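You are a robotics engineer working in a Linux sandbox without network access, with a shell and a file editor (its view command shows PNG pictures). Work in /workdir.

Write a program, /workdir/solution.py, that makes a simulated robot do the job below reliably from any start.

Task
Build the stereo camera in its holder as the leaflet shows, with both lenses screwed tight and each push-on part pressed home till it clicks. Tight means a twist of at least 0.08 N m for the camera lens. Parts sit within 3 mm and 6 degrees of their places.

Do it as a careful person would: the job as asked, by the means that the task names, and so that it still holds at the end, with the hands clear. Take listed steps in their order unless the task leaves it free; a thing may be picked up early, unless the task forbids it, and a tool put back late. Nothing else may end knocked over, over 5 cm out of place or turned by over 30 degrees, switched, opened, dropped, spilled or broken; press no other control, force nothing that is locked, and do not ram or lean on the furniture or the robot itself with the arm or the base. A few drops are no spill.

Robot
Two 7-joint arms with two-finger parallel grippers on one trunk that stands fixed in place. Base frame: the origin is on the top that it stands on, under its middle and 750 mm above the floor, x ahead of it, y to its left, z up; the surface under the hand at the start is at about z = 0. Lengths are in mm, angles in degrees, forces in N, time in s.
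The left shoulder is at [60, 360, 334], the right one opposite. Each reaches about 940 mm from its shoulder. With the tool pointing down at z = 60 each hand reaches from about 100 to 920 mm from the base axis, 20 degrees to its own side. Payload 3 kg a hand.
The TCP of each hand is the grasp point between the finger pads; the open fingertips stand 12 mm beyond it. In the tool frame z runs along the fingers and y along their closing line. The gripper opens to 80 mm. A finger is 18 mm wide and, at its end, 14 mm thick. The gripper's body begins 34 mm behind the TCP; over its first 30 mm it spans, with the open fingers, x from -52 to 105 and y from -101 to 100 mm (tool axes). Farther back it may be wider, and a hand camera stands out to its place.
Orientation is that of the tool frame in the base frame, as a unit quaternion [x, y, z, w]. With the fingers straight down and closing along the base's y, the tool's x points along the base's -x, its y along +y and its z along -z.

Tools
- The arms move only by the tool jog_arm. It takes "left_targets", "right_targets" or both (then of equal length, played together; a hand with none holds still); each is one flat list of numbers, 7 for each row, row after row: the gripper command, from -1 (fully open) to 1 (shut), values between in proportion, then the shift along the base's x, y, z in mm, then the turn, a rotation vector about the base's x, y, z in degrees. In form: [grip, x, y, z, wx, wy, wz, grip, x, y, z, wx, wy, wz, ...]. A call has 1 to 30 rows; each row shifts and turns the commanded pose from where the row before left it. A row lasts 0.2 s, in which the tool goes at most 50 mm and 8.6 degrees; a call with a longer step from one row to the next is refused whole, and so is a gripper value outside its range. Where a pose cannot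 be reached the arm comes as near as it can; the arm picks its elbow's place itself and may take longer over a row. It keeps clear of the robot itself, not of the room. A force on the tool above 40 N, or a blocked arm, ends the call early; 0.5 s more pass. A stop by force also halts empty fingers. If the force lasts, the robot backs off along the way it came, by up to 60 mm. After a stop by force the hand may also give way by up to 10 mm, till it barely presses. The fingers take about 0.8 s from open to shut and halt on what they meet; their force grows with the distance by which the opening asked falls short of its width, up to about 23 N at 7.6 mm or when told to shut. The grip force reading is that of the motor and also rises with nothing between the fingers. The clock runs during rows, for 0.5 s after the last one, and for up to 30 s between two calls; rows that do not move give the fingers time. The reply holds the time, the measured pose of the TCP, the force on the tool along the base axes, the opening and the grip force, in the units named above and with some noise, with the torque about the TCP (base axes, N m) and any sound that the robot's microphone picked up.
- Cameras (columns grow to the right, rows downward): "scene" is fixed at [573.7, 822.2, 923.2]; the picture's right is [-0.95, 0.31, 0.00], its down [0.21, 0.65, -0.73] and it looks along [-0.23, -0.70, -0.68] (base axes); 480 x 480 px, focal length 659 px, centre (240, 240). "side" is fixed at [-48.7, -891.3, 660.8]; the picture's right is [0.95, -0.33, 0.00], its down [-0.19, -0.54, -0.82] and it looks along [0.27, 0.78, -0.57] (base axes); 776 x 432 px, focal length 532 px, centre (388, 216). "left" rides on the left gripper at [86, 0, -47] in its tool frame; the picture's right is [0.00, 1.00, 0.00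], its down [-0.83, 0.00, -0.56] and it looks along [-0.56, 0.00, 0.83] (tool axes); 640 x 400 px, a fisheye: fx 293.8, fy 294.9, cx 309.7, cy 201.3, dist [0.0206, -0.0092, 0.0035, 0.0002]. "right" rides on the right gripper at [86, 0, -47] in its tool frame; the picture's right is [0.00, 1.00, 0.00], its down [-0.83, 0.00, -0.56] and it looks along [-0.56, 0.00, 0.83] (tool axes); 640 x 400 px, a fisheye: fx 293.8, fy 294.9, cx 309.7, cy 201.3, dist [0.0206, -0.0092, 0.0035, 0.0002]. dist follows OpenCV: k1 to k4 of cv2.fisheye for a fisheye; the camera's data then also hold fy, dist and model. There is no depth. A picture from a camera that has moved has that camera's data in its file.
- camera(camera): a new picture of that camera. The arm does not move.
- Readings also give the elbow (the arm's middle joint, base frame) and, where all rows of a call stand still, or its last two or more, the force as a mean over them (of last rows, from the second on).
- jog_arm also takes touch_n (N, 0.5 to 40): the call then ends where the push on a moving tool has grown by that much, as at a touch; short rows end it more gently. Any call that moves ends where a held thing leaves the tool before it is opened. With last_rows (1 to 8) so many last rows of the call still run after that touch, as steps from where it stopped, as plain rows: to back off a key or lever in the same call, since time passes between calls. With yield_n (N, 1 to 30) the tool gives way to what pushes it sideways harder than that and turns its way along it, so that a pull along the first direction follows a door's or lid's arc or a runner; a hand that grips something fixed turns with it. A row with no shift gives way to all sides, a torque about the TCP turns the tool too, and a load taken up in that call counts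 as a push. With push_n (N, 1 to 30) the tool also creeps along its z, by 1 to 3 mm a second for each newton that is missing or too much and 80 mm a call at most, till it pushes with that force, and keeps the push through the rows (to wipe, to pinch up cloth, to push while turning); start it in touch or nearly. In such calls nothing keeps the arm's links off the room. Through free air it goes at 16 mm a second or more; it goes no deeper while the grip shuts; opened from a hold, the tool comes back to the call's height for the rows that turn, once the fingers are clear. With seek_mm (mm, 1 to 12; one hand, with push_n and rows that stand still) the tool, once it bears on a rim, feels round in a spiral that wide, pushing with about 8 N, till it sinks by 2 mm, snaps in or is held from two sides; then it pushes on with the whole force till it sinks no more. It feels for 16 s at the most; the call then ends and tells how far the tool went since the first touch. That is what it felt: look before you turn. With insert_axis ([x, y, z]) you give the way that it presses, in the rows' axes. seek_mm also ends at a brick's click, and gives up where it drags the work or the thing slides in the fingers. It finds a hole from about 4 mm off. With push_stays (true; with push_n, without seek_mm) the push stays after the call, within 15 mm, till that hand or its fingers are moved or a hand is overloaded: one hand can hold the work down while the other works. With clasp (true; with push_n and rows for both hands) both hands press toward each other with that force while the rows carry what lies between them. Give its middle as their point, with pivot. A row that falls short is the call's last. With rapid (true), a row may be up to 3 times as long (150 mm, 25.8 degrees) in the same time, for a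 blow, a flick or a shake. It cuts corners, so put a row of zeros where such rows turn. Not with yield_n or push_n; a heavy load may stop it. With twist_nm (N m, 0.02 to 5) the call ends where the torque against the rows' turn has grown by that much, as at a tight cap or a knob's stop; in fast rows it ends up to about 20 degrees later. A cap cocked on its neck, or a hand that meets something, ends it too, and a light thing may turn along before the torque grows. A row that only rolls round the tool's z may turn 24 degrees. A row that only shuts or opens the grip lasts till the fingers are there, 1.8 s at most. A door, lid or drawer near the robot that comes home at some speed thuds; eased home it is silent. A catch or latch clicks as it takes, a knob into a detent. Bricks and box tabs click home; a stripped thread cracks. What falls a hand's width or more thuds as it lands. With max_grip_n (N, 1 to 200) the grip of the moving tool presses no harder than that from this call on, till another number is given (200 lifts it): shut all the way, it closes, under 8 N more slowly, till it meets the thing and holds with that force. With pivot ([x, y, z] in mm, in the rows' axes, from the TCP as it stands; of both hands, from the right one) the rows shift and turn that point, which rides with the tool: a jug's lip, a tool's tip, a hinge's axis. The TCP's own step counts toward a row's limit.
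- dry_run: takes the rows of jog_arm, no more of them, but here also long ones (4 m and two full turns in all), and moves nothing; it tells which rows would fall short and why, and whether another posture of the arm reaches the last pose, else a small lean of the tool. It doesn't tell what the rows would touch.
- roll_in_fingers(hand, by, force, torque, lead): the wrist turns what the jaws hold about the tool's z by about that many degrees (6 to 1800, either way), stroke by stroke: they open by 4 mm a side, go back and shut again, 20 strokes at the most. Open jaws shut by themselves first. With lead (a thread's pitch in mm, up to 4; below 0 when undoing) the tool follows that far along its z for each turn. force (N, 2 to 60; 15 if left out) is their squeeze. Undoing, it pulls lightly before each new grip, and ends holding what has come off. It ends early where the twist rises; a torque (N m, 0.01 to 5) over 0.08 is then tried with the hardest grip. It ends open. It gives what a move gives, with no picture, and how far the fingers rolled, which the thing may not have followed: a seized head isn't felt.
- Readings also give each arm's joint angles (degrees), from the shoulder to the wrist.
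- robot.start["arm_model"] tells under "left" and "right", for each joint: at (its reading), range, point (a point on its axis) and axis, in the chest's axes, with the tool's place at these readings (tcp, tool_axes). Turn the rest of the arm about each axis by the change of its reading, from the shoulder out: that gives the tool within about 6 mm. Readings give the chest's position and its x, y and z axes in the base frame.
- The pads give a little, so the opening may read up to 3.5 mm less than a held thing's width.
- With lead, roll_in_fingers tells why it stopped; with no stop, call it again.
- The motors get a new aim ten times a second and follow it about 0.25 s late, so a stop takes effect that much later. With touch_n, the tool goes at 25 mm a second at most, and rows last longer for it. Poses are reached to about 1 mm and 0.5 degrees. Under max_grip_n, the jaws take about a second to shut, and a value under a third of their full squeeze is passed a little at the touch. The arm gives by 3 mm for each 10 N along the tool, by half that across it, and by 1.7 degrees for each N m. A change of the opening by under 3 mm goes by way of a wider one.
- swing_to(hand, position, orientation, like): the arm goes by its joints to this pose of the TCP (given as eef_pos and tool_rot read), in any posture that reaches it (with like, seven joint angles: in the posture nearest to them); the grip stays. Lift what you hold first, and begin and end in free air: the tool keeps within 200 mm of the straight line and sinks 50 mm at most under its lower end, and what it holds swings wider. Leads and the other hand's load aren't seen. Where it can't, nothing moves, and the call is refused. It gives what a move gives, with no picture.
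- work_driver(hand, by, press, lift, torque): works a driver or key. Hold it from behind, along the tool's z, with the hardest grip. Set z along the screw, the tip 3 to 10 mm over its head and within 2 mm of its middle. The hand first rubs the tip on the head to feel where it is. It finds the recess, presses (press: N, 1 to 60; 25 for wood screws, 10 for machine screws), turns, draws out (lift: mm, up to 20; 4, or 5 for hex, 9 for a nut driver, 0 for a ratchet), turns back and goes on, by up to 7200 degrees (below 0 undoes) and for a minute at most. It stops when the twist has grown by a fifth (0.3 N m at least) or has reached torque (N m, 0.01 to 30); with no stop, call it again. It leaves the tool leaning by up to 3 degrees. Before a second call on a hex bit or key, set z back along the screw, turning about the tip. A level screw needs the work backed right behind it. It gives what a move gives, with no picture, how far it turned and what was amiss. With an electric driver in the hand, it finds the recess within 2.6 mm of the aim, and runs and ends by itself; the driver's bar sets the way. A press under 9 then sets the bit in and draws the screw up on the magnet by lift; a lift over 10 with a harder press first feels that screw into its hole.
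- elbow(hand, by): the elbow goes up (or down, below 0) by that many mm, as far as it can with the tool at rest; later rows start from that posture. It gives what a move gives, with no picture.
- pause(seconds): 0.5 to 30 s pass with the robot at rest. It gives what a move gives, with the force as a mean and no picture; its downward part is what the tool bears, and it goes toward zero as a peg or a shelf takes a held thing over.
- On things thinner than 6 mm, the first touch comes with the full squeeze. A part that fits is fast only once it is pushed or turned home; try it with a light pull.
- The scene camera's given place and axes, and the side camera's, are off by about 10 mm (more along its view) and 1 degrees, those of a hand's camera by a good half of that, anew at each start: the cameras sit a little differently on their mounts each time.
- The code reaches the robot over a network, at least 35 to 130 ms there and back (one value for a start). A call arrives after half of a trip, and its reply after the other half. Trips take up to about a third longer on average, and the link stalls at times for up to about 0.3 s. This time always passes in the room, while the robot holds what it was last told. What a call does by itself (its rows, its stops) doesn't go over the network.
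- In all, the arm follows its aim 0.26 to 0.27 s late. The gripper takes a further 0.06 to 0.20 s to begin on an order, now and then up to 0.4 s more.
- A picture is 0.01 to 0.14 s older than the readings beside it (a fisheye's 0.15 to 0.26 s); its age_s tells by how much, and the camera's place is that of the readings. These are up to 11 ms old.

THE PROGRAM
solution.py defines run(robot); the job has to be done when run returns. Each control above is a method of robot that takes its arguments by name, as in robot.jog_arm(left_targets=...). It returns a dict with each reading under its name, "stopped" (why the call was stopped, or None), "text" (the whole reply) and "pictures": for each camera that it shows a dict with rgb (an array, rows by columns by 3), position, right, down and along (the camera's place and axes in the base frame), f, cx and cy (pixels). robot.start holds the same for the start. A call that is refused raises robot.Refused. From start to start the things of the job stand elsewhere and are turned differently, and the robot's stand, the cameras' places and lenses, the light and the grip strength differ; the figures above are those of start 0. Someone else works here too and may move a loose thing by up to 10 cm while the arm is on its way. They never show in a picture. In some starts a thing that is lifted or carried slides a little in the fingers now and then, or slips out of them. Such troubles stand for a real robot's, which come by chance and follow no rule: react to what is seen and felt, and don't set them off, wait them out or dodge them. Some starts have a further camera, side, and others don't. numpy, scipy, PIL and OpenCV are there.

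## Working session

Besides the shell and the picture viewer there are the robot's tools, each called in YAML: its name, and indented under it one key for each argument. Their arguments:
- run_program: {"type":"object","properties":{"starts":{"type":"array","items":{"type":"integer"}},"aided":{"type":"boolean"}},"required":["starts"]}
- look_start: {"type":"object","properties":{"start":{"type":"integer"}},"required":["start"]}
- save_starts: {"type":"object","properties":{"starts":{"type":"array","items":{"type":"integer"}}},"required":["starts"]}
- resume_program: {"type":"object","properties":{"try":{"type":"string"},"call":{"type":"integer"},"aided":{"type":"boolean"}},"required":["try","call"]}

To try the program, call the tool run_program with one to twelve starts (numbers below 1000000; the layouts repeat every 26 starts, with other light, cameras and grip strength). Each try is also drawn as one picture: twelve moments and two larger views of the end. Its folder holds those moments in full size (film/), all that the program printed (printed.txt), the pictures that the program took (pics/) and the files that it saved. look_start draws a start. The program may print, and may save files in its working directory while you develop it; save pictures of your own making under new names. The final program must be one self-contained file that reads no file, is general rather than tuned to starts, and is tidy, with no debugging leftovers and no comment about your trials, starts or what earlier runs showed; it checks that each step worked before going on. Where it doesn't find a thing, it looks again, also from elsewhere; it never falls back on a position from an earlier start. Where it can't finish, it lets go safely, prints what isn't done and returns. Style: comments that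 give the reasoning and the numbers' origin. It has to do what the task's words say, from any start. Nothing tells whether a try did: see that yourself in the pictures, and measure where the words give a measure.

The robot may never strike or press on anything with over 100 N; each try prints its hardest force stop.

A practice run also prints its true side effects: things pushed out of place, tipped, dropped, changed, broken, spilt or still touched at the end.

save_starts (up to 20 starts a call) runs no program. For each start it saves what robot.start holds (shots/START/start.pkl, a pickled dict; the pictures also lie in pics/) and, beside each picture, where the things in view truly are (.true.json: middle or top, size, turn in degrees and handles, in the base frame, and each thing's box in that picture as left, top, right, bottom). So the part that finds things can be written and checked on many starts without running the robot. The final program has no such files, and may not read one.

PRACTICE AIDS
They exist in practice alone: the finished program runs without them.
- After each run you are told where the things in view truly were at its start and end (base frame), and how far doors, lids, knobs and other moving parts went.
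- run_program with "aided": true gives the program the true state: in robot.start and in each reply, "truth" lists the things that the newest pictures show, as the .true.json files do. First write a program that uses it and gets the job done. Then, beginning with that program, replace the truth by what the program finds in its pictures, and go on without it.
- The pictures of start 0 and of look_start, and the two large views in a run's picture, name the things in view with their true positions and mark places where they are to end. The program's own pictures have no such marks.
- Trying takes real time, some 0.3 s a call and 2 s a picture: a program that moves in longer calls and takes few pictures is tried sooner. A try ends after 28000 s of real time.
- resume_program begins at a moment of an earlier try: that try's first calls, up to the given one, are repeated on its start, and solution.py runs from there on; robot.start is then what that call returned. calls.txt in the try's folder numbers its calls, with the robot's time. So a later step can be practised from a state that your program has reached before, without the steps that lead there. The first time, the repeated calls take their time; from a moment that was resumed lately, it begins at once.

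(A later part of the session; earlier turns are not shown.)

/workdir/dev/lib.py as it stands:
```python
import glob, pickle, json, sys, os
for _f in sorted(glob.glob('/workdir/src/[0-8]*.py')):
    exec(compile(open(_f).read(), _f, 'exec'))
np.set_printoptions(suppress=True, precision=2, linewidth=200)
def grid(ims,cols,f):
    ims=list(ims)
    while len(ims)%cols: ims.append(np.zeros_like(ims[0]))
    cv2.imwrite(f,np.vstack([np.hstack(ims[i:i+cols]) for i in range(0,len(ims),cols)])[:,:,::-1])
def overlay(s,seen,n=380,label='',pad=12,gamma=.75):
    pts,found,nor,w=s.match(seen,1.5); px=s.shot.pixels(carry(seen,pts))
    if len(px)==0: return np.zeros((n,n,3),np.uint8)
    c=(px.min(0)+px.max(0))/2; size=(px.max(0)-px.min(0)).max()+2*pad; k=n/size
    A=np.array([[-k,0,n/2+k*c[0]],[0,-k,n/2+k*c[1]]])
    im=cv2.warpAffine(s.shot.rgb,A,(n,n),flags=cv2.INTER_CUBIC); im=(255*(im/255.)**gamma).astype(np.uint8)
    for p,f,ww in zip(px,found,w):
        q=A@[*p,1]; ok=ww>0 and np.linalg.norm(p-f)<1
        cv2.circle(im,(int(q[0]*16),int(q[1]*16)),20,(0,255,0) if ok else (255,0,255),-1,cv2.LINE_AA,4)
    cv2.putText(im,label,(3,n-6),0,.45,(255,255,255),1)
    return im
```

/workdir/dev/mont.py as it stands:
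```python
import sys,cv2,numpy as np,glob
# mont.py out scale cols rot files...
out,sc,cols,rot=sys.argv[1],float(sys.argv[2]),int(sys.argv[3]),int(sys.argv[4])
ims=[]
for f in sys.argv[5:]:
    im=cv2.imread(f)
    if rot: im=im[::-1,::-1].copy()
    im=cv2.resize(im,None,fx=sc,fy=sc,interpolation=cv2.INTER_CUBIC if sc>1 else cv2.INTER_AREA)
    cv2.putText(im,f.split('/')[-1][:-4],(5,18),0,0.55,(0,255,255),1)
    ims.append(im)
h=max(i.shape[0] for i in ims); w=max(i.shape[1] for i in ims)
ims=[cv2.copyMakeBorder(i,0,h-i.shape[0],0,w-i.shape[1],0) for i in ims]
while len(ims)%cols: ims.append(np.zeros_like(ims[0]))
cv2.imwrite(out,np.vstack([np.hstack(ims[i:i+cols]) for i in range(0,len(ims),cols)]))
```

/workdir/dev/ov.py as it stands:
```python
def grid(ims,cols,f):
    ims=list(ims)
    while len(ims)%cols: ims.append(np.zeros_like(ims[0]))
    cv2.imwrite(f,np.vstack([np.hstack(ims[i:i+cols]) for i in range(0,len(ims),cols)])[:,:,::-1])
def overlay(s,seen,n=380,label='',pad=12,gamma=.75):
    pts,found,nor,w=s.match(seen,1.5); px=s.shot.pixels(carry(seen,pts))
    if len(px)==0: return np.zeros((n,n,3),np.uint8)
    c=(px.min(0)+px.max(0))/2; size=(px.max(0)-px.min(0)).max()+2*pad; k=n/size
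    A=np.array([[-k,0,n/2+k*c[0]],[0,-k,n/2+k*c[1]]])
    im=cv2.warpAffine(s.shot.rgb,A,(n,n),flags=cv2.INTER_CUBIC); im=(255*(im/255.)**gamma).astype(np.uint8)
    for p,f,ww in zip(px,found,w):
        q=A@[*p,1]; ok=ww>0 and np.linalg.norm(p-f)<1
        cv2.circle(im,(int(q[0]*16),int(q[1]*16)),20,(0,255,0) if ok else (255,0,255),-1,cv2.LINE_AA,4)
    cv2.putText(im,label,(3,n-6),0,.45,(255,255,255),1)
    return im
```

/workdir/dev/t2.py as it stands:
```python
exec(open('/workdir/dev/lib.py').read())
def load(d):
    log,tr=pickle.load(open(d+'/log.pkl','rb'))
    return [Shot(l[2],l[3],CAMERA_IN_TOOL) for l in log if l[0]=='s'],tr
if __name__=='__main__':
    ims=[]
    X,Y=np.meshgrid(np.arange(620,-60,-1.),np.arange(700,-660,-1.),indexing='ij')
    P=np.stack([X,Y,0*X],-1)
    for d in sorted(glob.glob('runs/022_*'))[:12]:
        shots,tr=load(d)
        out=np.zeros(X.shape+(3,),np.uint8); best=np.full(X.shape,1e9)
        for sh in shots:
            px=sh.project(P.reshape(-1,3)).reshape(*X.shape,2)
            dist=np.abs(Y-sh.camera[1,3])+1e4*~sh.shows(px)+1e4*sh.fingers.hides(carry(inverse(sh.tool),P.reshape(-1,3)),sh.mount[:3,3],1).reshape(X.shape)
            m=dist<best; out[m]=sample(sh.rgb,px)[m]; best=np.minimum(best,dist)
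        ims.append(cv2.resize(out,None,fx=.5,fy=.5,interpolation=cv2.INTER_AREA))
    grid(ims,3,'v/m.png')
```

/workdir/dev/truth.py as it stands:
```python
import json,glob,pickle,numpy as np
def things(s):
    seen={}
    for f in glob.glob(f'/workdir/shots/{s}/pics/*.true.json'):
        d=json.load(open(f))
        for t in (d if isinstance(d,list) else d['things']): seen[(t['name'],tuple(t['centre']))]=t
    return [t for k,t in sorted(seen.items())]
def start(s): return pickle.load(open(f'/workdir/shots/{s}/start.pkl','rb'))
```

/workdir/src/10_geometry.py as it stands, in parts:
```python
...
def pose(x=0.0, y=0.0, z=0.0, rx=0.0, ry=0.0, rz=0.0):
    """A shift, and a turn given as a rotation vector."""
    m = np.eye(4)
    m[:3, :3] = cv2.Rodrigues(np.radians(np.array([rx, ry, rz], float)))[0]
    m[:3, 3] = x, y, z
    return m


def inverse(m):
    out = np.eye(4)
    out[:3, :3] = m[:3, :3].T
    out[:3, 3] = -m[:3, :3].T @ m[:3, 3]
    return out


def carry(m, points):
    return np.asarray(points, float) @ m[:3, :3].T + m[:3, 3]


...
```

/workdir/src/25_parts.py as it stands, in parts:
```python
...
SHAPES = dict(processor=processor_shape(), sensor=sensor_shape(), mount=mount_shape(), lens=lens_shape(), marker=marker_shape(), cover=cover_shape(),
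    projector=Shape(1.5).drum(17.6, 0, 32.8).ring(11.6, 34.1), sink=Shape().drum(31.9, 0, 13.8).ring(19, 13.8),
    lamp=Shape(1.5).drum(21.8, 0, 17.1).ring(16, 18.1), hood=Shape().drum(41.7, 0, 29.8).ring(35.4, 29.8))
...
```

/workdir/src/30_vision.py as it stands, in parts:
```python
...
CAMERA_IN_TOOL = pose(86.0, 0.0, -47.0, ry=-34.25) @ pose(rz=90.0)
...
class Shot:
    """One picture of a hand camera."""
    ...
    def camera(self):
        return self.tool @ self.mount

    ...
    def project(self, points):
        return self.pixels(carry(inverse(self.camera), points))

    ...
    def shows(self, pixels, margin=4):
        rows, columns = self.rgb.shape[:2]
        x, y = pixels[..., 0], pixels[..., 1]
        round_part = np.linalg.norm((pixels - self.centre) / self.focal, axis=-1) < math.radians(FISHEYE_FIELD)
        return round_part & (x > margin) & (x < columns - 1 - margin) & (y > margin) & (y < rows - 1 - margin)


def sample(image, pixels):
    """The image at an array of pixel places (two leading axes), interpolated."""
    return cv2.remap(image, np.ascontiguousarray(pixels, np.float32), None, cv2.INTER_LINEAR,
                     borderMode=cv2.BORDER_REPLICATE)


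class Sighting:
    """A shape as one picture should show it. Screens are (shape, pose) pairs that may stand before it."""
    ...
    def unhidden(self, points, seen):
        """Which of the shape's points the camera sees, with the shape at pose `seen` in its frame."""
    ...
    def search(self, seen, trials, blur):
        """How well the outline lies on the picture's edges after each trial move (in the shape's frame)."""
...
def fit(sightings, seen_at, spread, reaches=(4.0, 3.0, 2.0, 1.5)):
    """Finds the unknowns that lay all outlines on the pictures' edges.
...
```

View /workdir/v/m.png

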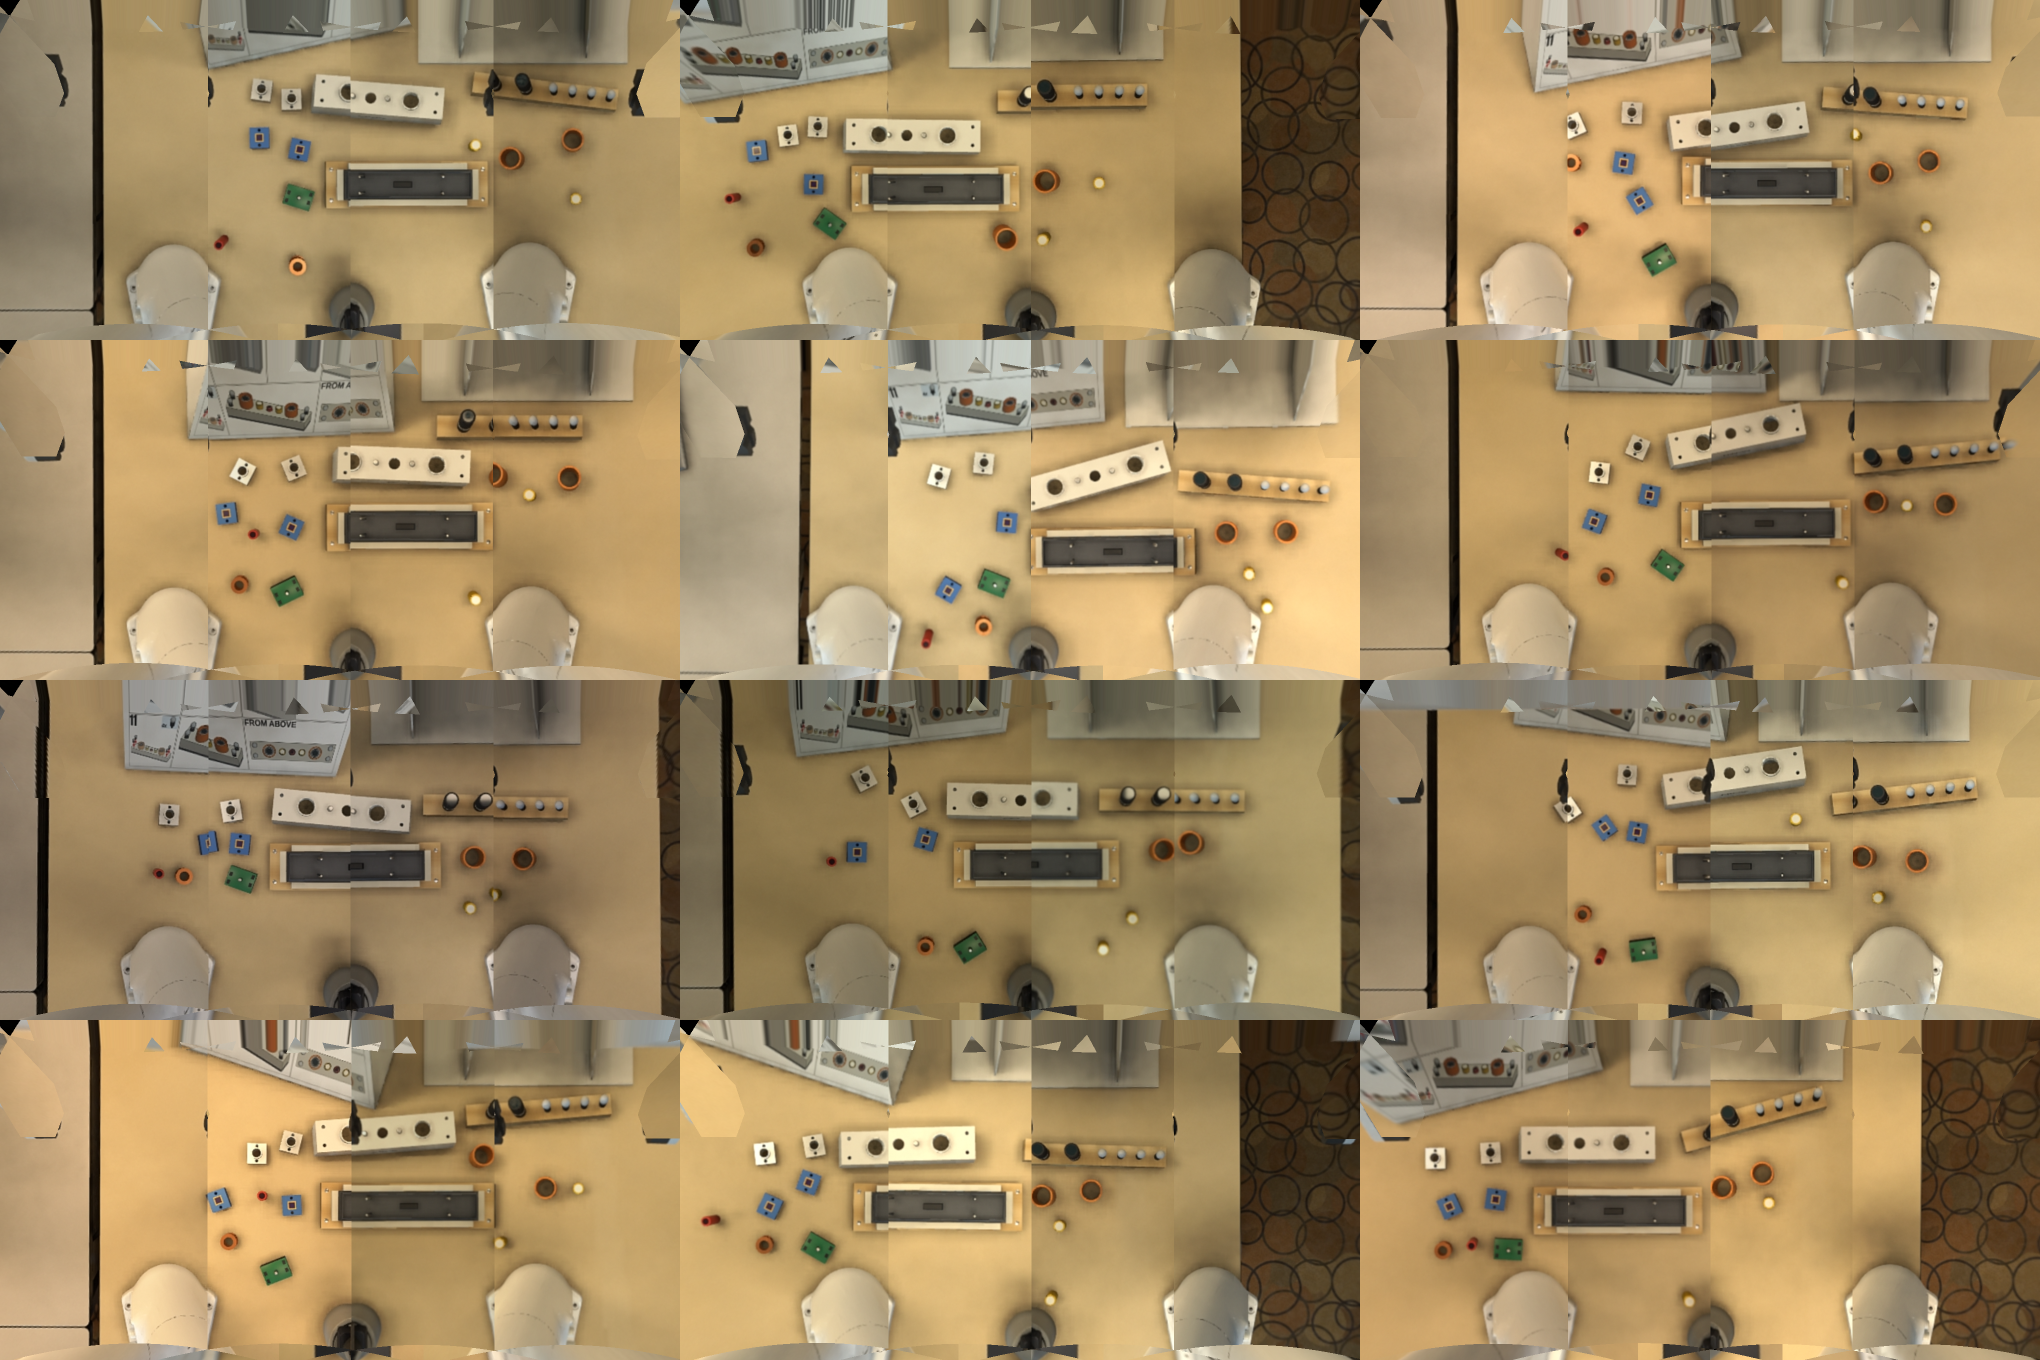

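View /workdir/start0/pics/000_scene.png

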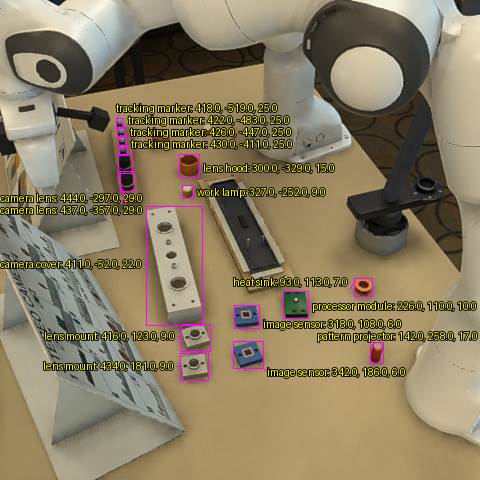

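```bash
cd /workdir; tail -45 solution.py; python -c "
exec(open('dev/truth.py').read())
for t in things(0): print(t['name'],t['centre'],t['size'],t['yaw'])
s=start(0)
print(s.keys())
import pprint; pprint.pprint(s['arm_model'],width=200)
"
```

```text
        G=inverse(s.tool)@P
        s.by([0,0,12],step=6); s.by([0,0,lift],tail=1); s.say('lifted')
        return G
    def push(s,n,T=None,rows=8,**kw):
        s.jog([[s.g,0,0,0,0,0,0]]*rows,push_n=n,**kw); s.say('push%g'%n,T)
    def release(s,w,up=60):
        s.grip(w); s.aim=s.tool; s.by([0,0,up],tail=1)
    def over(s,kind,G,seat,yaw,clear,z=140):
        "returns tool pose at the seat"
        def target(G):
            P=s.H@pose(*seat)
            T=P@inverse(G)
            d=wrap(yaw-yaw_of(T),360)
            if kind in('processor','sensor','mount','cover'): d=0
            return P@pose(rz=d)@inverse(G)
        T=target(G)
        s.go(shifted(s.aim,z=max(0,z-s.aim[2,3]))); s.go(shifted(T,z=z-T[2,3])); s.go(shifted(T,z=clear+12),tail=2)
        G=s.inhand(kind,G); T=target(G)
        s.go(shifted(T,z=clear+5)); s.fine(shifted(T,z=clear+5),.8);  s.by([0,0,-3]); s.fine(shifted(T,z=clear+2),.5); s.say('over',T)
        return T,G
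    def truth_of(s,name):
        print([(t['centre'],t['yaw'],t['tilt'],t['foot_top_z']) for t in (s.last.get('truth') or []) if name in t['name']])
def rows_of(start,poses):
    rows=[]
    for T in poses:
        rows+=[0,*(T[:3,3]-start[:3,3]),*turn_between(start,T)]; start=T
    return [float(v) for v in rows]
def sinkin(L,T,n=5,deep=3):
    for k in range(3):
        L.by([0,0,T[2,3]-deep-L.aim[2,3]],step=2,touch_n=n); L.say('touch',T)
        if L.tool[2,3]-T[2,3]<1.5: break
def run(robot):
    L=Arm(robot,'left'); R=Arm(robot,'right')
    log=[]; truth={}
    def rec(A,tag):
        r=robot.camera(camera=A.n); log.append((tag,A.n,r['pictures'][A.n],A.width,A.last[A.n+'_eef_pos'],A.last[A.n+'_joint angles']))
        for t in r.get('truth') or []: truth[(t['name'],tuple(t['centre']))]=t
    for A in (L,R): A.by([0,0,380-A.aim[2,3]])
    R.go(tool_down(330,-430,380,0,34)); L.go(tool_down(330,430,380,0,34))
    R.go(tool_down(310,-430,290,0,34),tail=2); L.go(tool_down(310,430,290,0,34),tail=2)
    rec(L,'s'); rec(R,'s')
    L.go(tool_down(310,140,290,0,34),tail=2); rec(L,'s')
    L.go(tool_down(310,430,290,0,34))
    R.go(tool_down(310,-140,290,0,34),tail=2); rec(R,'s')
    pickle.dump((log,list(truth.values())),open('log.pkl','wb'))
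camera cover [411.0, -52.0, 22.0] [270.0, 58.0, 43.0] -95.0
camera lens [437.0, -357.0, 29.0] [26.0, 26.0, 42.0] -97.0
camera lens [444.0, -297.0, 29.0] [26.0, 26.0, 42.0] -97.0
heat sink [93.0, 113.0, 7.0] [32.0, 32.0, 14.0] -83.0
image sensor [318.0, 108.0, 6.0] [38.0, 40.0, 11.0] -102.0
image sensor [342.0, 186.0, 6.0] [38.0, 40.0, 11.0] -89.0
lens hood [300.0, -329.0, 15.0] [42.0, 42.0, 30.0] -84.0
lens mount [416.0, 123.0, 9.0] [38.0, 40.0, 17.0] -89.0
lens mount [434.0, 181.0, 9.0] [38.0, 40.0, 17.0] -98.0
pattern projector [142.0, 258.0, 17.0] [18.0, 18.0, 34.0] -117.0
processor module [226.0, 110.0, 10.0] [54.0, 40.0, 20.0] -108.0
tracking marker [418.0, -519.0, 25.0] [16.0, 16.0, 37.0] -97.0
tracking marker [422.0, -483.0, 25.0] [16.0, 16.0, 37.0] -97.0
tracking marker [426.0, -447.0, 25.0] [16.0, 16.0, 37.0] -97.0
tracking marker [430.0, -411.0, 25.0] [16.0, 16.0, 37.0] -97.0
work lamp [327.0, -252.0, 9.0] [22.0, 22.0, 18.0] -98.0
dict_keys(['stopped', 'text', 'time', 'left_eef_pos', 'left_tool_rot', 'left_contact_force', 'left_moment', 'left_grip_width', 'left_grip_force', 'left_joint angles', 'left_elbow', 'right_eef_pos', 'right_tool_rot', 'right_contact_force', 'right_moment', 'right_grip_width', 'right_grip_force', 'right_joint angles', 'right_elbow', 'chest position', 'chest axes', 'pictures', 'arm_model'])
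{'left': {'at': [32.23, 21.73, 5.18, 93.83, -2.12, 64.53, 37.97],
          'axis': [[0.0, 0.0, -1.0], [0.5333, 0.8459, 0.0], [-0.3132, 0.1975, -0.9289], [0.602, 0.7978, -0.0334], [-0.7119, 0.5553, 0.4299], [0.615, 0.7885, 0.0], [0.0, 0.0001, 1.0]],
          'point': [[60.0, 360.0, 0.0], [60.0, 360.0, 0.0], [159.0, 297.6, 293.6], [219.6, 250.6, 263.2], [522.8, 18.0, 172.5], [522.8, 18.0, 172.5], [592.2, -36.1, 65.5]],
          'range': [[-164.0, 164.0], [-99.0, 99.0], [-164.0, 164.0], [6.0, 174.0], [-164.0, 164.0], [-33.0, 179.0], [-209.0, 119.0]],
          'slides': [False, False, False, False, False, False, False],
          'tcp': [592.2, -36.1, -34.5],
          'tool_axes': [[-1.0, -0.0004, 0.0], [-0.0004, 1.0, -0.0001], [0.0, -0.0001, -1.0]]},
 'right': {'at': [-34.51, -41.15, 4.18, 160.08, 3.14, 61.03, -32.91],
           'axis': [[0.0, 0.0, 1.0], [0.5666, 0.824, 0.0], [-0.5422, 0.3728, 0.753], [0.5199, 0.8529, -0.0479], [0.7347, -0.4751, -0.4843], [0.543, 0.8397, 0.0], [0.0001, 0.0, -1.0]],
           'point': [[60.0, -360.0, 0.0], [60.0, -360.0, 0.0], [-111.3, -242.2, 238.0], [-56.9, -272.3, 292.1], [261.2, -472.6, 178.2], [261.2, -472.6, 178.2], [335.1, -520.4, 71.2]],
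           'range': [[-164.0, 164.0], [-99.0, 99.0], [-164.0, 164.0], [6.0, 174.0], [-164.0, 164.0], [-33.0, 179.0], [-209.0, 119.0]],
           'slides': [False, False, False, False, False, False, False],
           'tcp': [335.1, -520.4, -28.8],
           'tool_axes': [[-1.0, -0.0004, -0.0001], [-0.0004, 1.0, 0.0], [0.0001, 0.0, -1.0]]}}
```

```bash
cd /workdir; cat > dev/t3.py <<'E'
exec(open('/workdir/dev/t2.py').read().split("if __name__")[0])
KN={'processor module':'processor','pattern projector':'projector','heat sink':'sink','image sensor':'sensor','lens mount':'mount','camera lens':'lens','camera cover':'cover','work lamp':'lamp','lens hood':'hood','tracking marker':'marker'}
def tpose(t):
    return pose(t['centre'][0],t['centre'][1],t['centre'][2]-t['size'][2]/2,rz=t['yaw'])
DIRS=sorted(glob.glob('/workdir/runs/022_*'))+sorted(glob.glob('/workdir/runs/021_*'))
if __name__=='__main__':
    rows={}
    for d in DIRS:
        shots,tr=load(d)
        for sh in shots:
            for t in tr:
                k=KN.get(t['name'])
                if not k: continue
                P=tpose(t); px=sh.project(carry(P,[[0,0,t['size'][2]/2]]))
                if not sh.shows(px,30)[0] or np.hypot(*(P[:2,3]-sh.camera[:2,3]))>200: continue
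                sg=Sighting(sh,SHAPES[k]); C=inverse(sh.camera)
                tri=np.array([pose(x,y) for x in range(-10,11) for y in range(-10,11)])
                sc=sg.search(C@P,tri,1.0); P=P@tri[sc.argmax()]
                u,q,e=fit([sg],lambda u:[C@P@pose(u[0],u[1],0,rz=u[2])],[3,3,3],(3,2,1.5))
                P=P@pose(u[0],u[1],0,rz=u[2])
                rows.setdefault(k,[]).append(overlay(sg,C@P,120,'%.2f'%q,pad=8,gamma=1) if 0 else None)
                px=sh.project(carry(P,[[0,0,t['size'][2]/2]]))[0].astype(int)
                c=cv2.getRectSubPix(sh.rgb,(56,56),tuple(map(float,px)))
                c=cv2.resize(c,(112,112),interpolation=cv2.INTER_CUBIC); cv2.putText(c,'%.2f'%q,(2,108),0,.4,(255,255,255),1)
                rows[k][-1]=c
    ims=[]
    for k,v in rows.items():
        print(k,len(v)); v=[v[i] for i in np.linspace(0,len(v)-1,16).astype(int)]; ims+=v
    grid(ims,16,'v/m.png')
E
python dev/t3.py
```

```text
marker 65
lens 31
hood 28
lamp 16
sink 15
sensor 36
mount 34
processor 16
projector 13
cover 17
```

View /workdir/v/m.png

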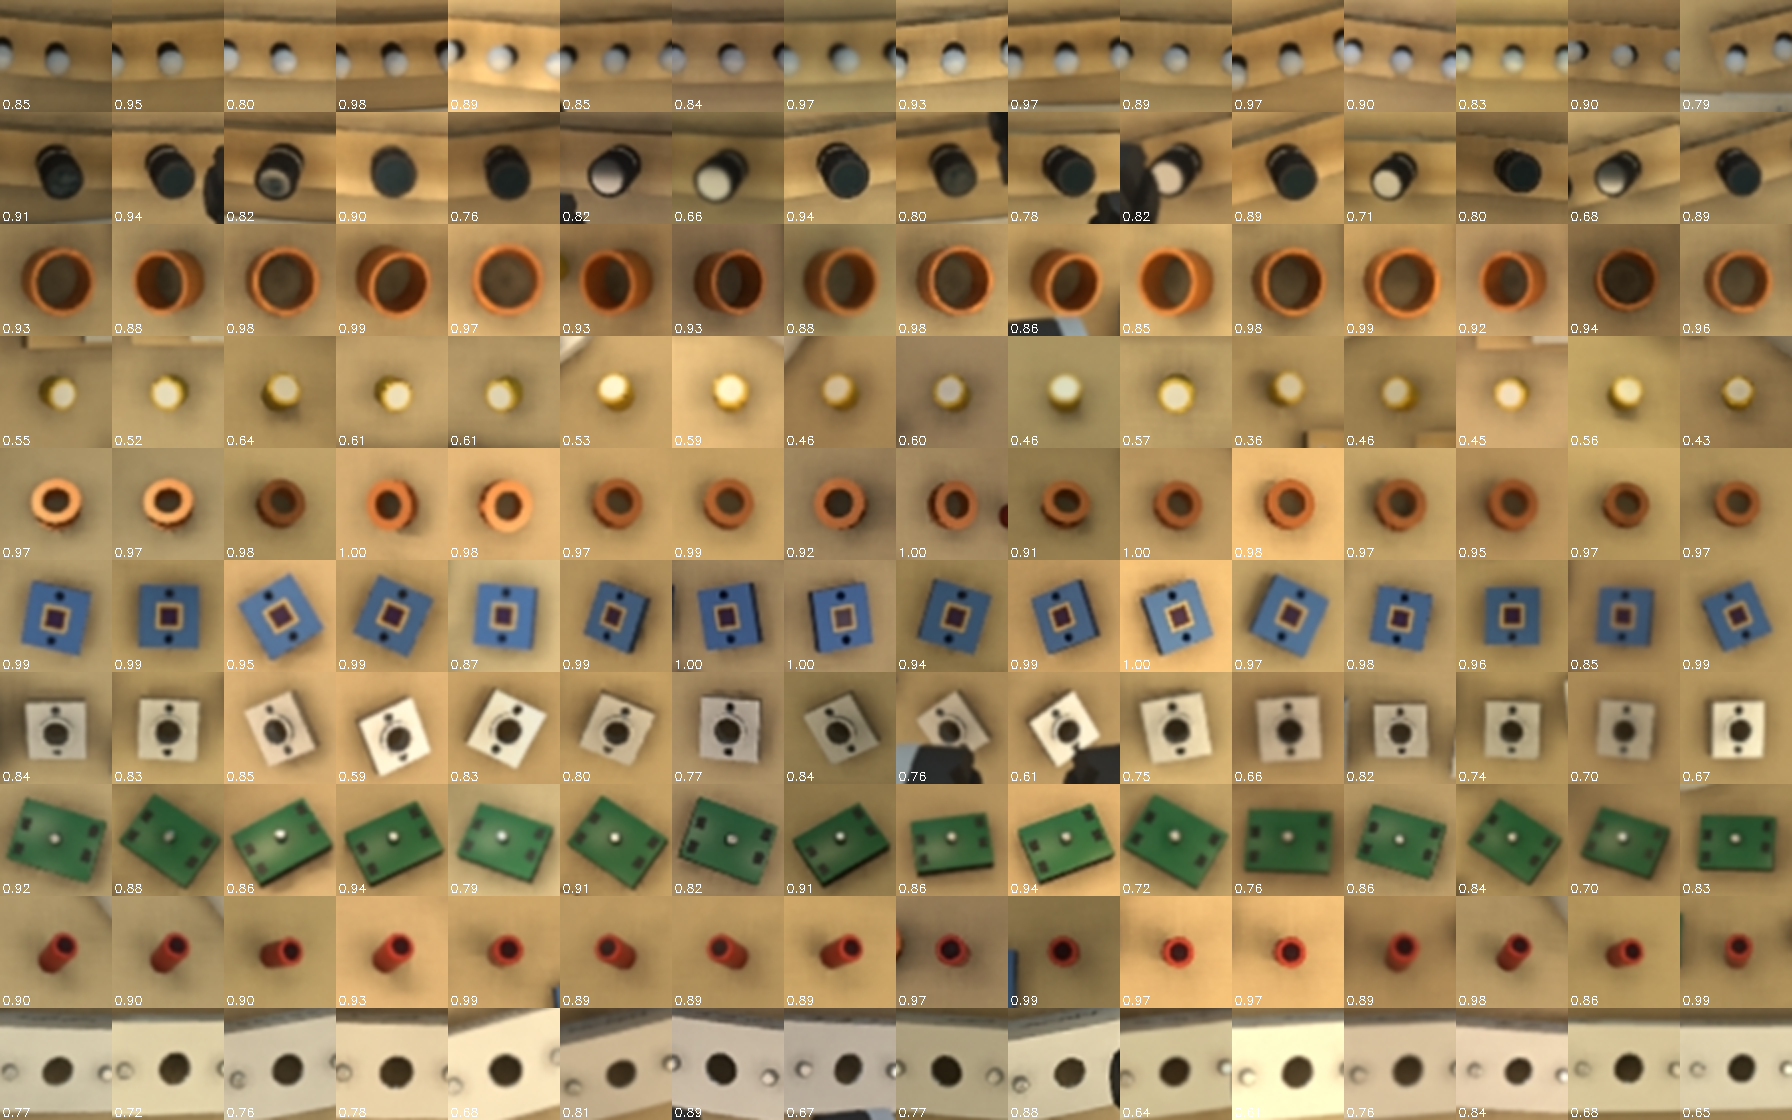

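```bash
cd /workdir; ls shots/*/pics/*side.png | head -30 | tr '\n' ' '; python dev/mont.py v/m.png 1.25 2 0 $(ls shots/*/pics/*side.png | head -6)
```

```text
shots/0/pics/000_side.png shots/1/pics/000_side.png shots/10/pics/000_side.png shots/11/pics/000_side.png shots/12/pics/000_side.png shots/13/pics/000_side.png shots/14/pics/000_side.png shots/15/pics/000_side.png shots/16/pics/000_side.png shots/17/pics/000_side.png shots/18/pics/000_side.png shots/19/pics/000_side.png shots/2/pics/000_side.png shots/20/pics/000_side.png shots/21/pics/000_side.png shots/22/pics/000_side.png shots/23/pics/000_side.png shots/24/pics/000_side.png shots/25/pics/000_side.png shots/3/pics/000_side.png shots/4/pics/000_side.png shots/5/pics/000_side.png shots/6/pics/000_side.png shots/7/pics/000_side.png shots/8/pics/000_side.png shots/9/pics/000_side.png 
```

View /workdir/v/m.png

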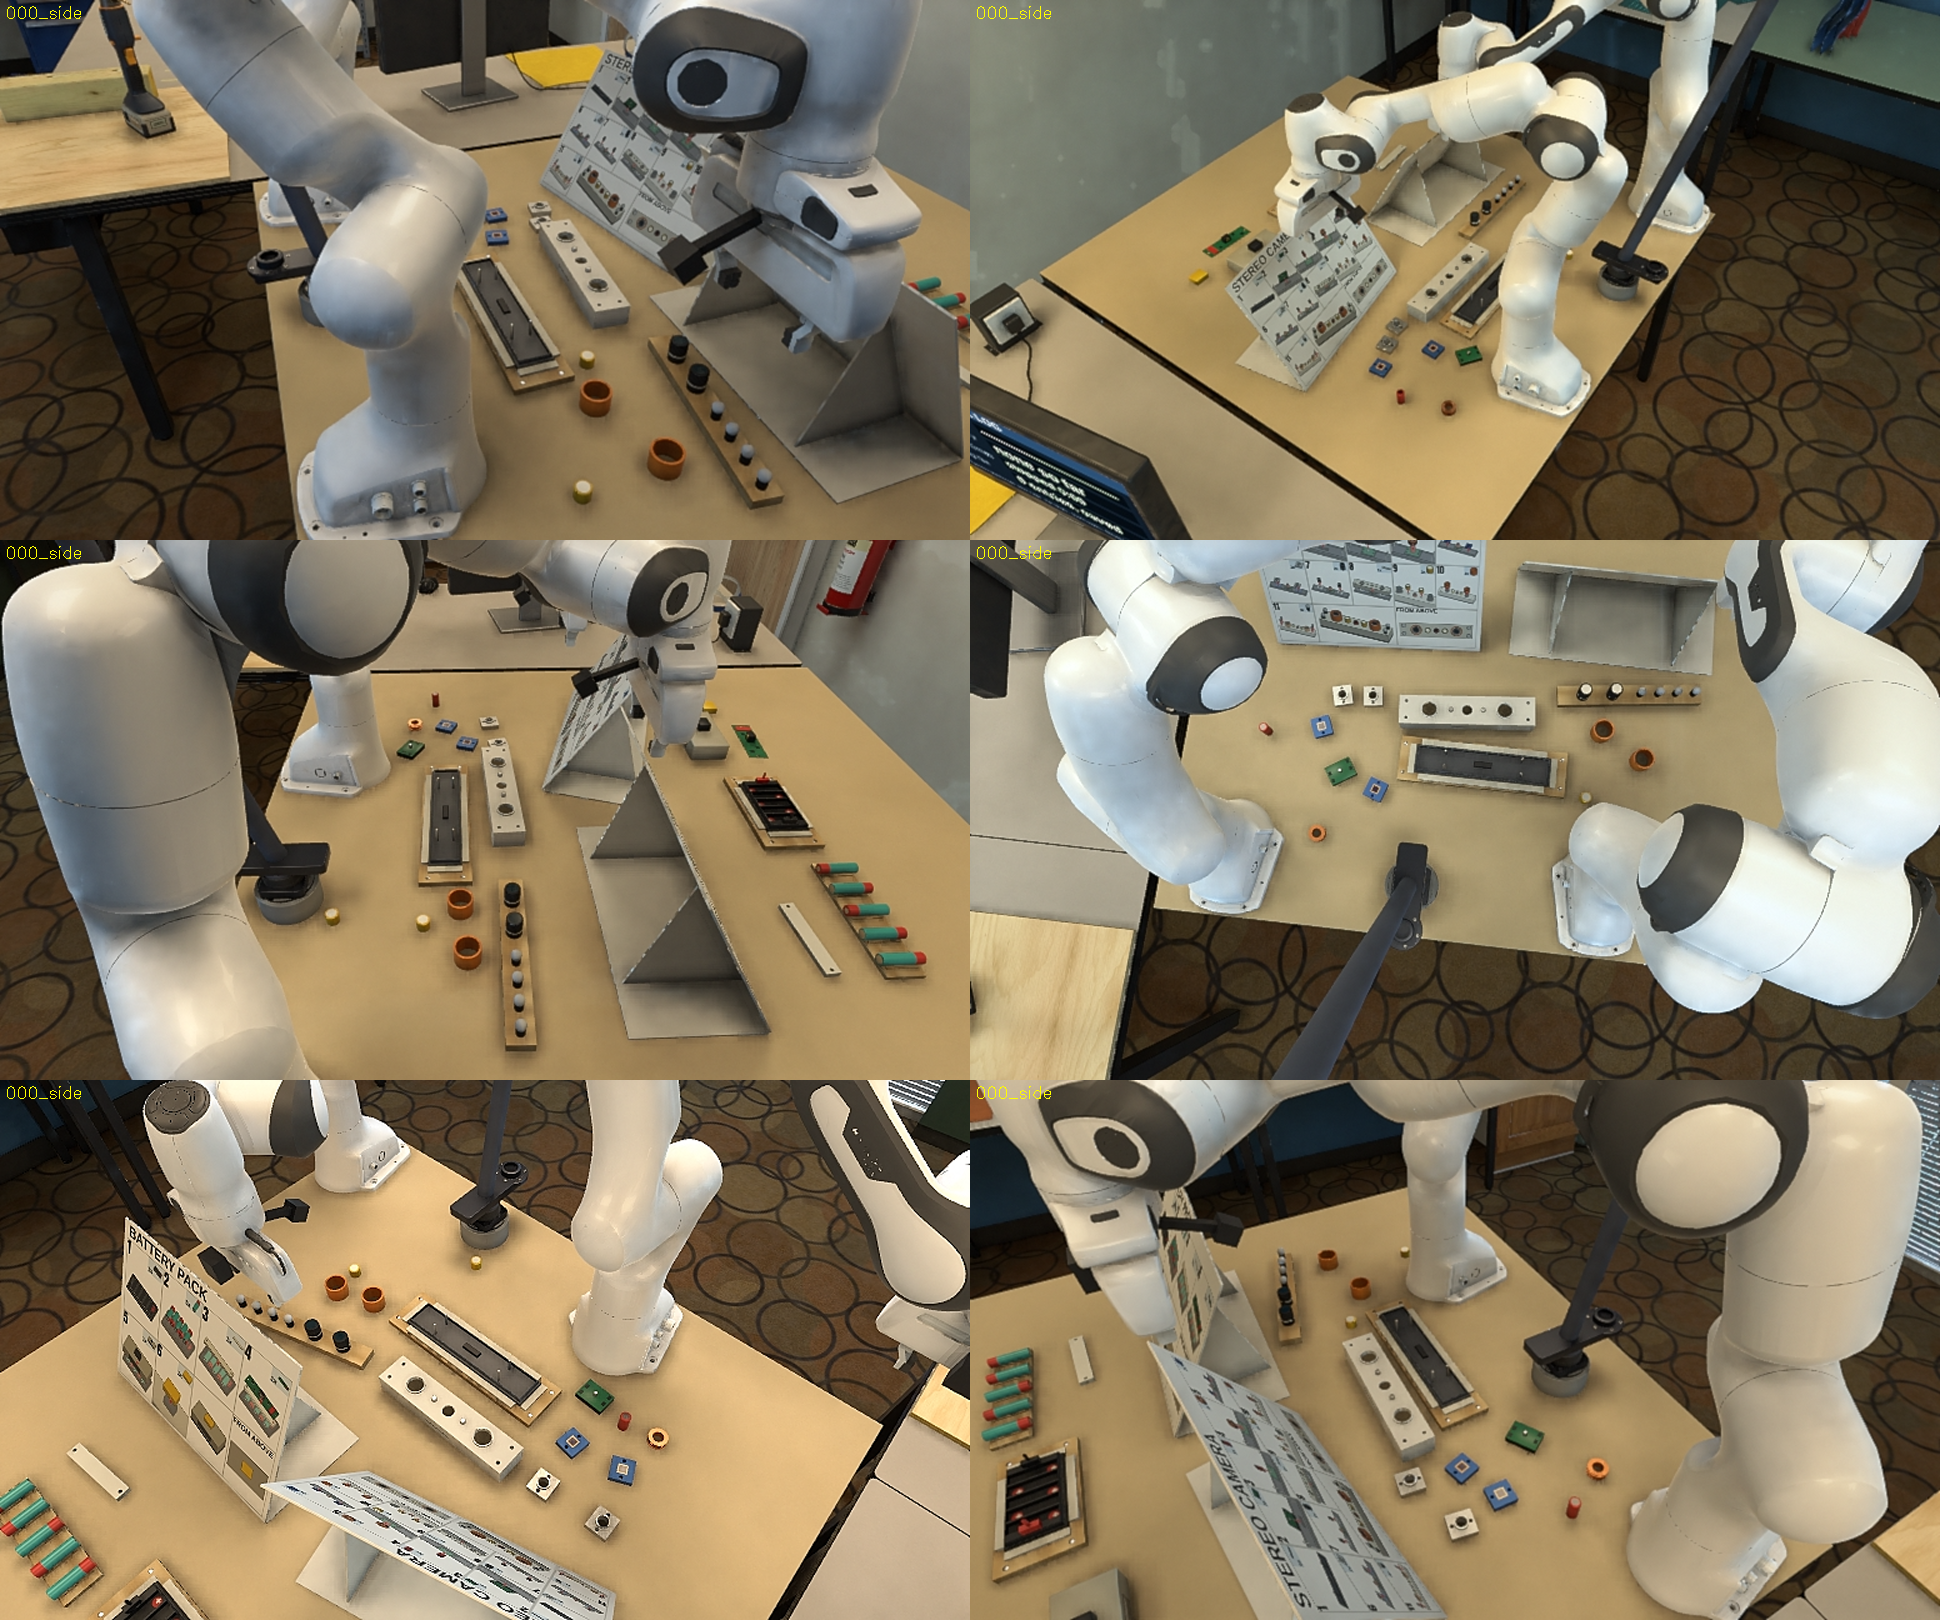

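```bash
cd /workdir; cat > dev/t4.py <<'E'
exec(open('/workdir/dev/t3.py').read().split("if __name__")[0])
def ring(r,z,n=16):
    a=np.arange(n)*2*np.pi/n; return np.c_[r*np.cos(a),r*np.sin(a),z+0*a]
PT=dict(processor=[ring(12,11.4)],sensor=[ring(13,10.7)*[1,.7,1]],mount=[ring(15,11.4),ring(4,14)],projector=[ring(7.5,33),ring(2,34),ring(8.9,15)],sink=[ring(13,13.8),ring(4,13)],hood=[ring(19.3,29.8),ring(21,15)],lamp=[ring(4,18),ring(9.7,17),ring(11,8)],lens=[ring(5,42),ring(13,32)],marker=[ring(2,36)],cover=[ring(22,36)])
res={}
for d in DIRS:
    shots,tr=load(d)
    for sh in shots:
        L=np.log(cv2.GaussianBlur(sh.rgb.astype(np.float32),(0,0),.7)+6)
        X,Y=np.meshgrid(np.arange(120,400,5.),np.arange(-200,200,5.)+sh.camera[1,3])
        tab=np.median(sample(L,sh.project(np.stack([X,Y,0*X],-1))).reshape(-1,3),0)
        res.setdefault(('table',0),[]).append([tab.mean(),tab[0]-tab[1],tab[2]-tab[1]])
        for t in tr:
            k=KN.get(t['name'])
            if not k: continue
            P=tpose(t); px=sh.project(carry(P,[[0,0,t['size'][2]/2]]))
            if not sh.shows(px,30)[0] or np.hypot(*(P[:2,3]-sh.camera[:2,3]))>250: continue
            sg=Sighting(sh,SHAPES[k]); C=inverse(sh.camera)
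            tri=np.array([pose(x,y) for x in range(-10,11) for y in range(-10,11)])
            sc=sg.search(C@P,tri,1.0); P=P@tri[sc.argmax()]
            u,q,e=fit([sg],lambda u:[C@P@pose(u[0],u[1],0,rz=u[2])],[3,3,3],(3,2,1.5))
            P=P@pose(u[0],u[1],0,rz=u[2])
            for i,p in enumerate(PT[k]):
                p=p[sg.unhidden(p+[0,0,.3],C@P)] if not (k in('mount','sink') and i==1) else p
                if len(p)<4: continue
                c=np.median(sample(L,sh.project(carry(P,p))[None])[0],0)-tab
                res.setdefault((k,i),[]).append([c.mean(),c[0]-c[1],c[2]-c[1]])
for k,v in sorted(res.items()):
    v=np.array(v); print(k,len(v),*[np.percentile(v[:,j],[0,5,50,95,100]) for j in range(3)])
E
python dev/t4.py
```

```text
Traceback (most recent call last):
  File "/workdir/dev/t4.py", line 1, in <module>
    exec(open('/workdir/dev/t3.py').read().split("if __name__")[0])
    ~~~~^^^^^^^^^^^^^^^^^^^^^^^^^^^^^^^^^^^^^^^^^^^^^^^^^^^^^^^^^^^
  File "<string>", line 1
    exec(open('/workdir/dev/t2.py').read().split("
                                                 ^
SyntaxError: unterminated string literal (detected at line 1)
```

```bash
cd /workdir; cat > dev/data.py <<'E'
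exec(open('/workdir/dev/lib.py').read())
def load(d):
    log,tr=pickle.load(open(d+'/log.pkl','rb'))
    return [Shot(l[2],l[3],CAMERA_IN_TOOL) for l in log if l[0]=='s'],tr
KN={'processor module':'processor','pattern projector':'projector','heat sink':'sink','image sensor':'sensor','lens mount':'mount','camera lens':'lens','camera cover':'cover','work lamp':'lamp','lens hood':'hood','tracking marker':'marker'}
def tpose(t):
    return pose(t['centre'][0],t['centre'][1],t['centre'][2]-t['size'][2]/2,rz=t['yaw'])
DIRS=sorted(glob.glob('/workdir/runs/022_*'))+sorted(glob.glob('/workdir/runs/021_*'))
E
sed -i "1s#.*#exec(open('/workdir/dev/data.py').read())#" dev/t4.py; python dev/t4.py
```

```text
('cover', 0) 26 [0.19 0.23 0.35 0.43 0.47] [-0.17 -0.12 -0.1  -0.09 -0.09] [0.2  0.2  0.21 0.22 0.22]
('hood', 0) 31 [-0.47 -0.4  -0.29 -0.17 -0.15] [0.19 0.23 0.29 0.33 0.33] [-0.31 -0.29 -0.23 -0.16 -0.14]
('hood', 1) 31 [-0.97 -0.87 -0.66 -0.48 -0.31] [0.22 0.23 0.33 0.38 0.39] [-0.53 -0.42 -0.35 -0.18 -0.17]
('lamp', 0) 24 [0.18 0.26 0.39 0.54 0.66] [-0.16 -0.16 -0.11 -0.09 -0.08] [0.16 0.18 0.2  0.25 0.25]
('lamp', 1) 24 [-0.22 -0.14 -0.03  0.12  0.29] [-0.03 -0.01  0.02  0.03  0.04] [-0.35 -0.3  -0.24 -0.15 -0.06]
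('lamp', 2) 24 [-0.94 -0.89 -0.56 -0.33 -0.29] [0.04 0.05 0.08 0.13 0.14] [-0.72 -0.64 -0.53 -0.42 -0.37]
('lens', 0) 43 [-1.34 -1.29 -1.05  0.35  0.43] [-0.45 -0.41 -0.27 -0.09 -0.06] [0.18 0.2  0.31 0.35 0.4 ]
('lens', 1) 46 [-1.81 -1.57 -1.32 -0.72 -0.63] [-0.12 -0.1  -0.01  0.08  0.08] [-0.03 -0.02  0.16  0.27  0.3 ]
('marker', 0) 68 [-0.03  0.03  0.15  0.26  1.03] [-0.24 -0.15 -0.13 -0.11 -0.1 ] [0.23 0.26 0.28 0.3  0.31]
('mount', 0) 39 [0.1  0.11 0.25 0.49 0.54] [-0.2  -0.16 -0.1  -0.08 -0.08] [0.15 0.18 0.22 0.26 0.31]
('mount', 1) 39 [-1.36 -1.35 -1.2  -0.93 -0.62] [-0.06 -0.06  0.02  0.06  0.09] [-0.14 -0.1  -0.02  0.13  0.15]
('processor', 0) 18 [-0.82 -0.78 -0.66 -0.6  -0.58] [-0.81 -0.79 -0.69 -0.57 -0.57] [-0.13 -0.13 -0.1  -0.05 -0.03]
('projector', 0) 21 [-0.68 -0.68 -0.54 -0.25 -0.21] [0.38 0.38 0.5  0.64 0.73] [-0.02 -0.02  0.03  0.05  0.07]
('projector', 1) 21 [-1.66 -1.62 -1.46  0.18  0.23] [-0.02 -0.01  0.5   0.59  0.63] [0.12 0.12 0.28 0.34 0.38]
('projector', 2) 21 [-1.08 -1.06 -0.75 -0.49 -0.44] [0.25 0.27 0.43 0.54 0.61] [-0.18 -0.12 -0.07 -0.   -0.  ]
('sensor', 0) 42 [-0.44 -0.33 -0.25 -0.15 -0.05] [-0.33 -0.3  -0.25 -0.21 -0.19] [0.4  0.44 0.49 0.53 0.54]
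('sink', 0) 20 [-0.66 -0.58 -0.29  0.15  0.23] [0.12 0.12 0.33 0.35 0.36] [-0.31 -0.31 -0.22 -0.1  -0.07]
('sink', 1) 20 [-1.44 -1.34 -1.09 -0.94 -0.94] [0.04 0.06 0.12 0.38 0.44] [-0.4  -0.35 -0.07 -0.03 -0.  ]
('table', 0) 64 [4.02 4.15 4.94 5.14 5.24] [0.12 0.14 0.18 0.3  0.34] [-0.58 -0.47 -0.41 -0.32 -0.28]
```

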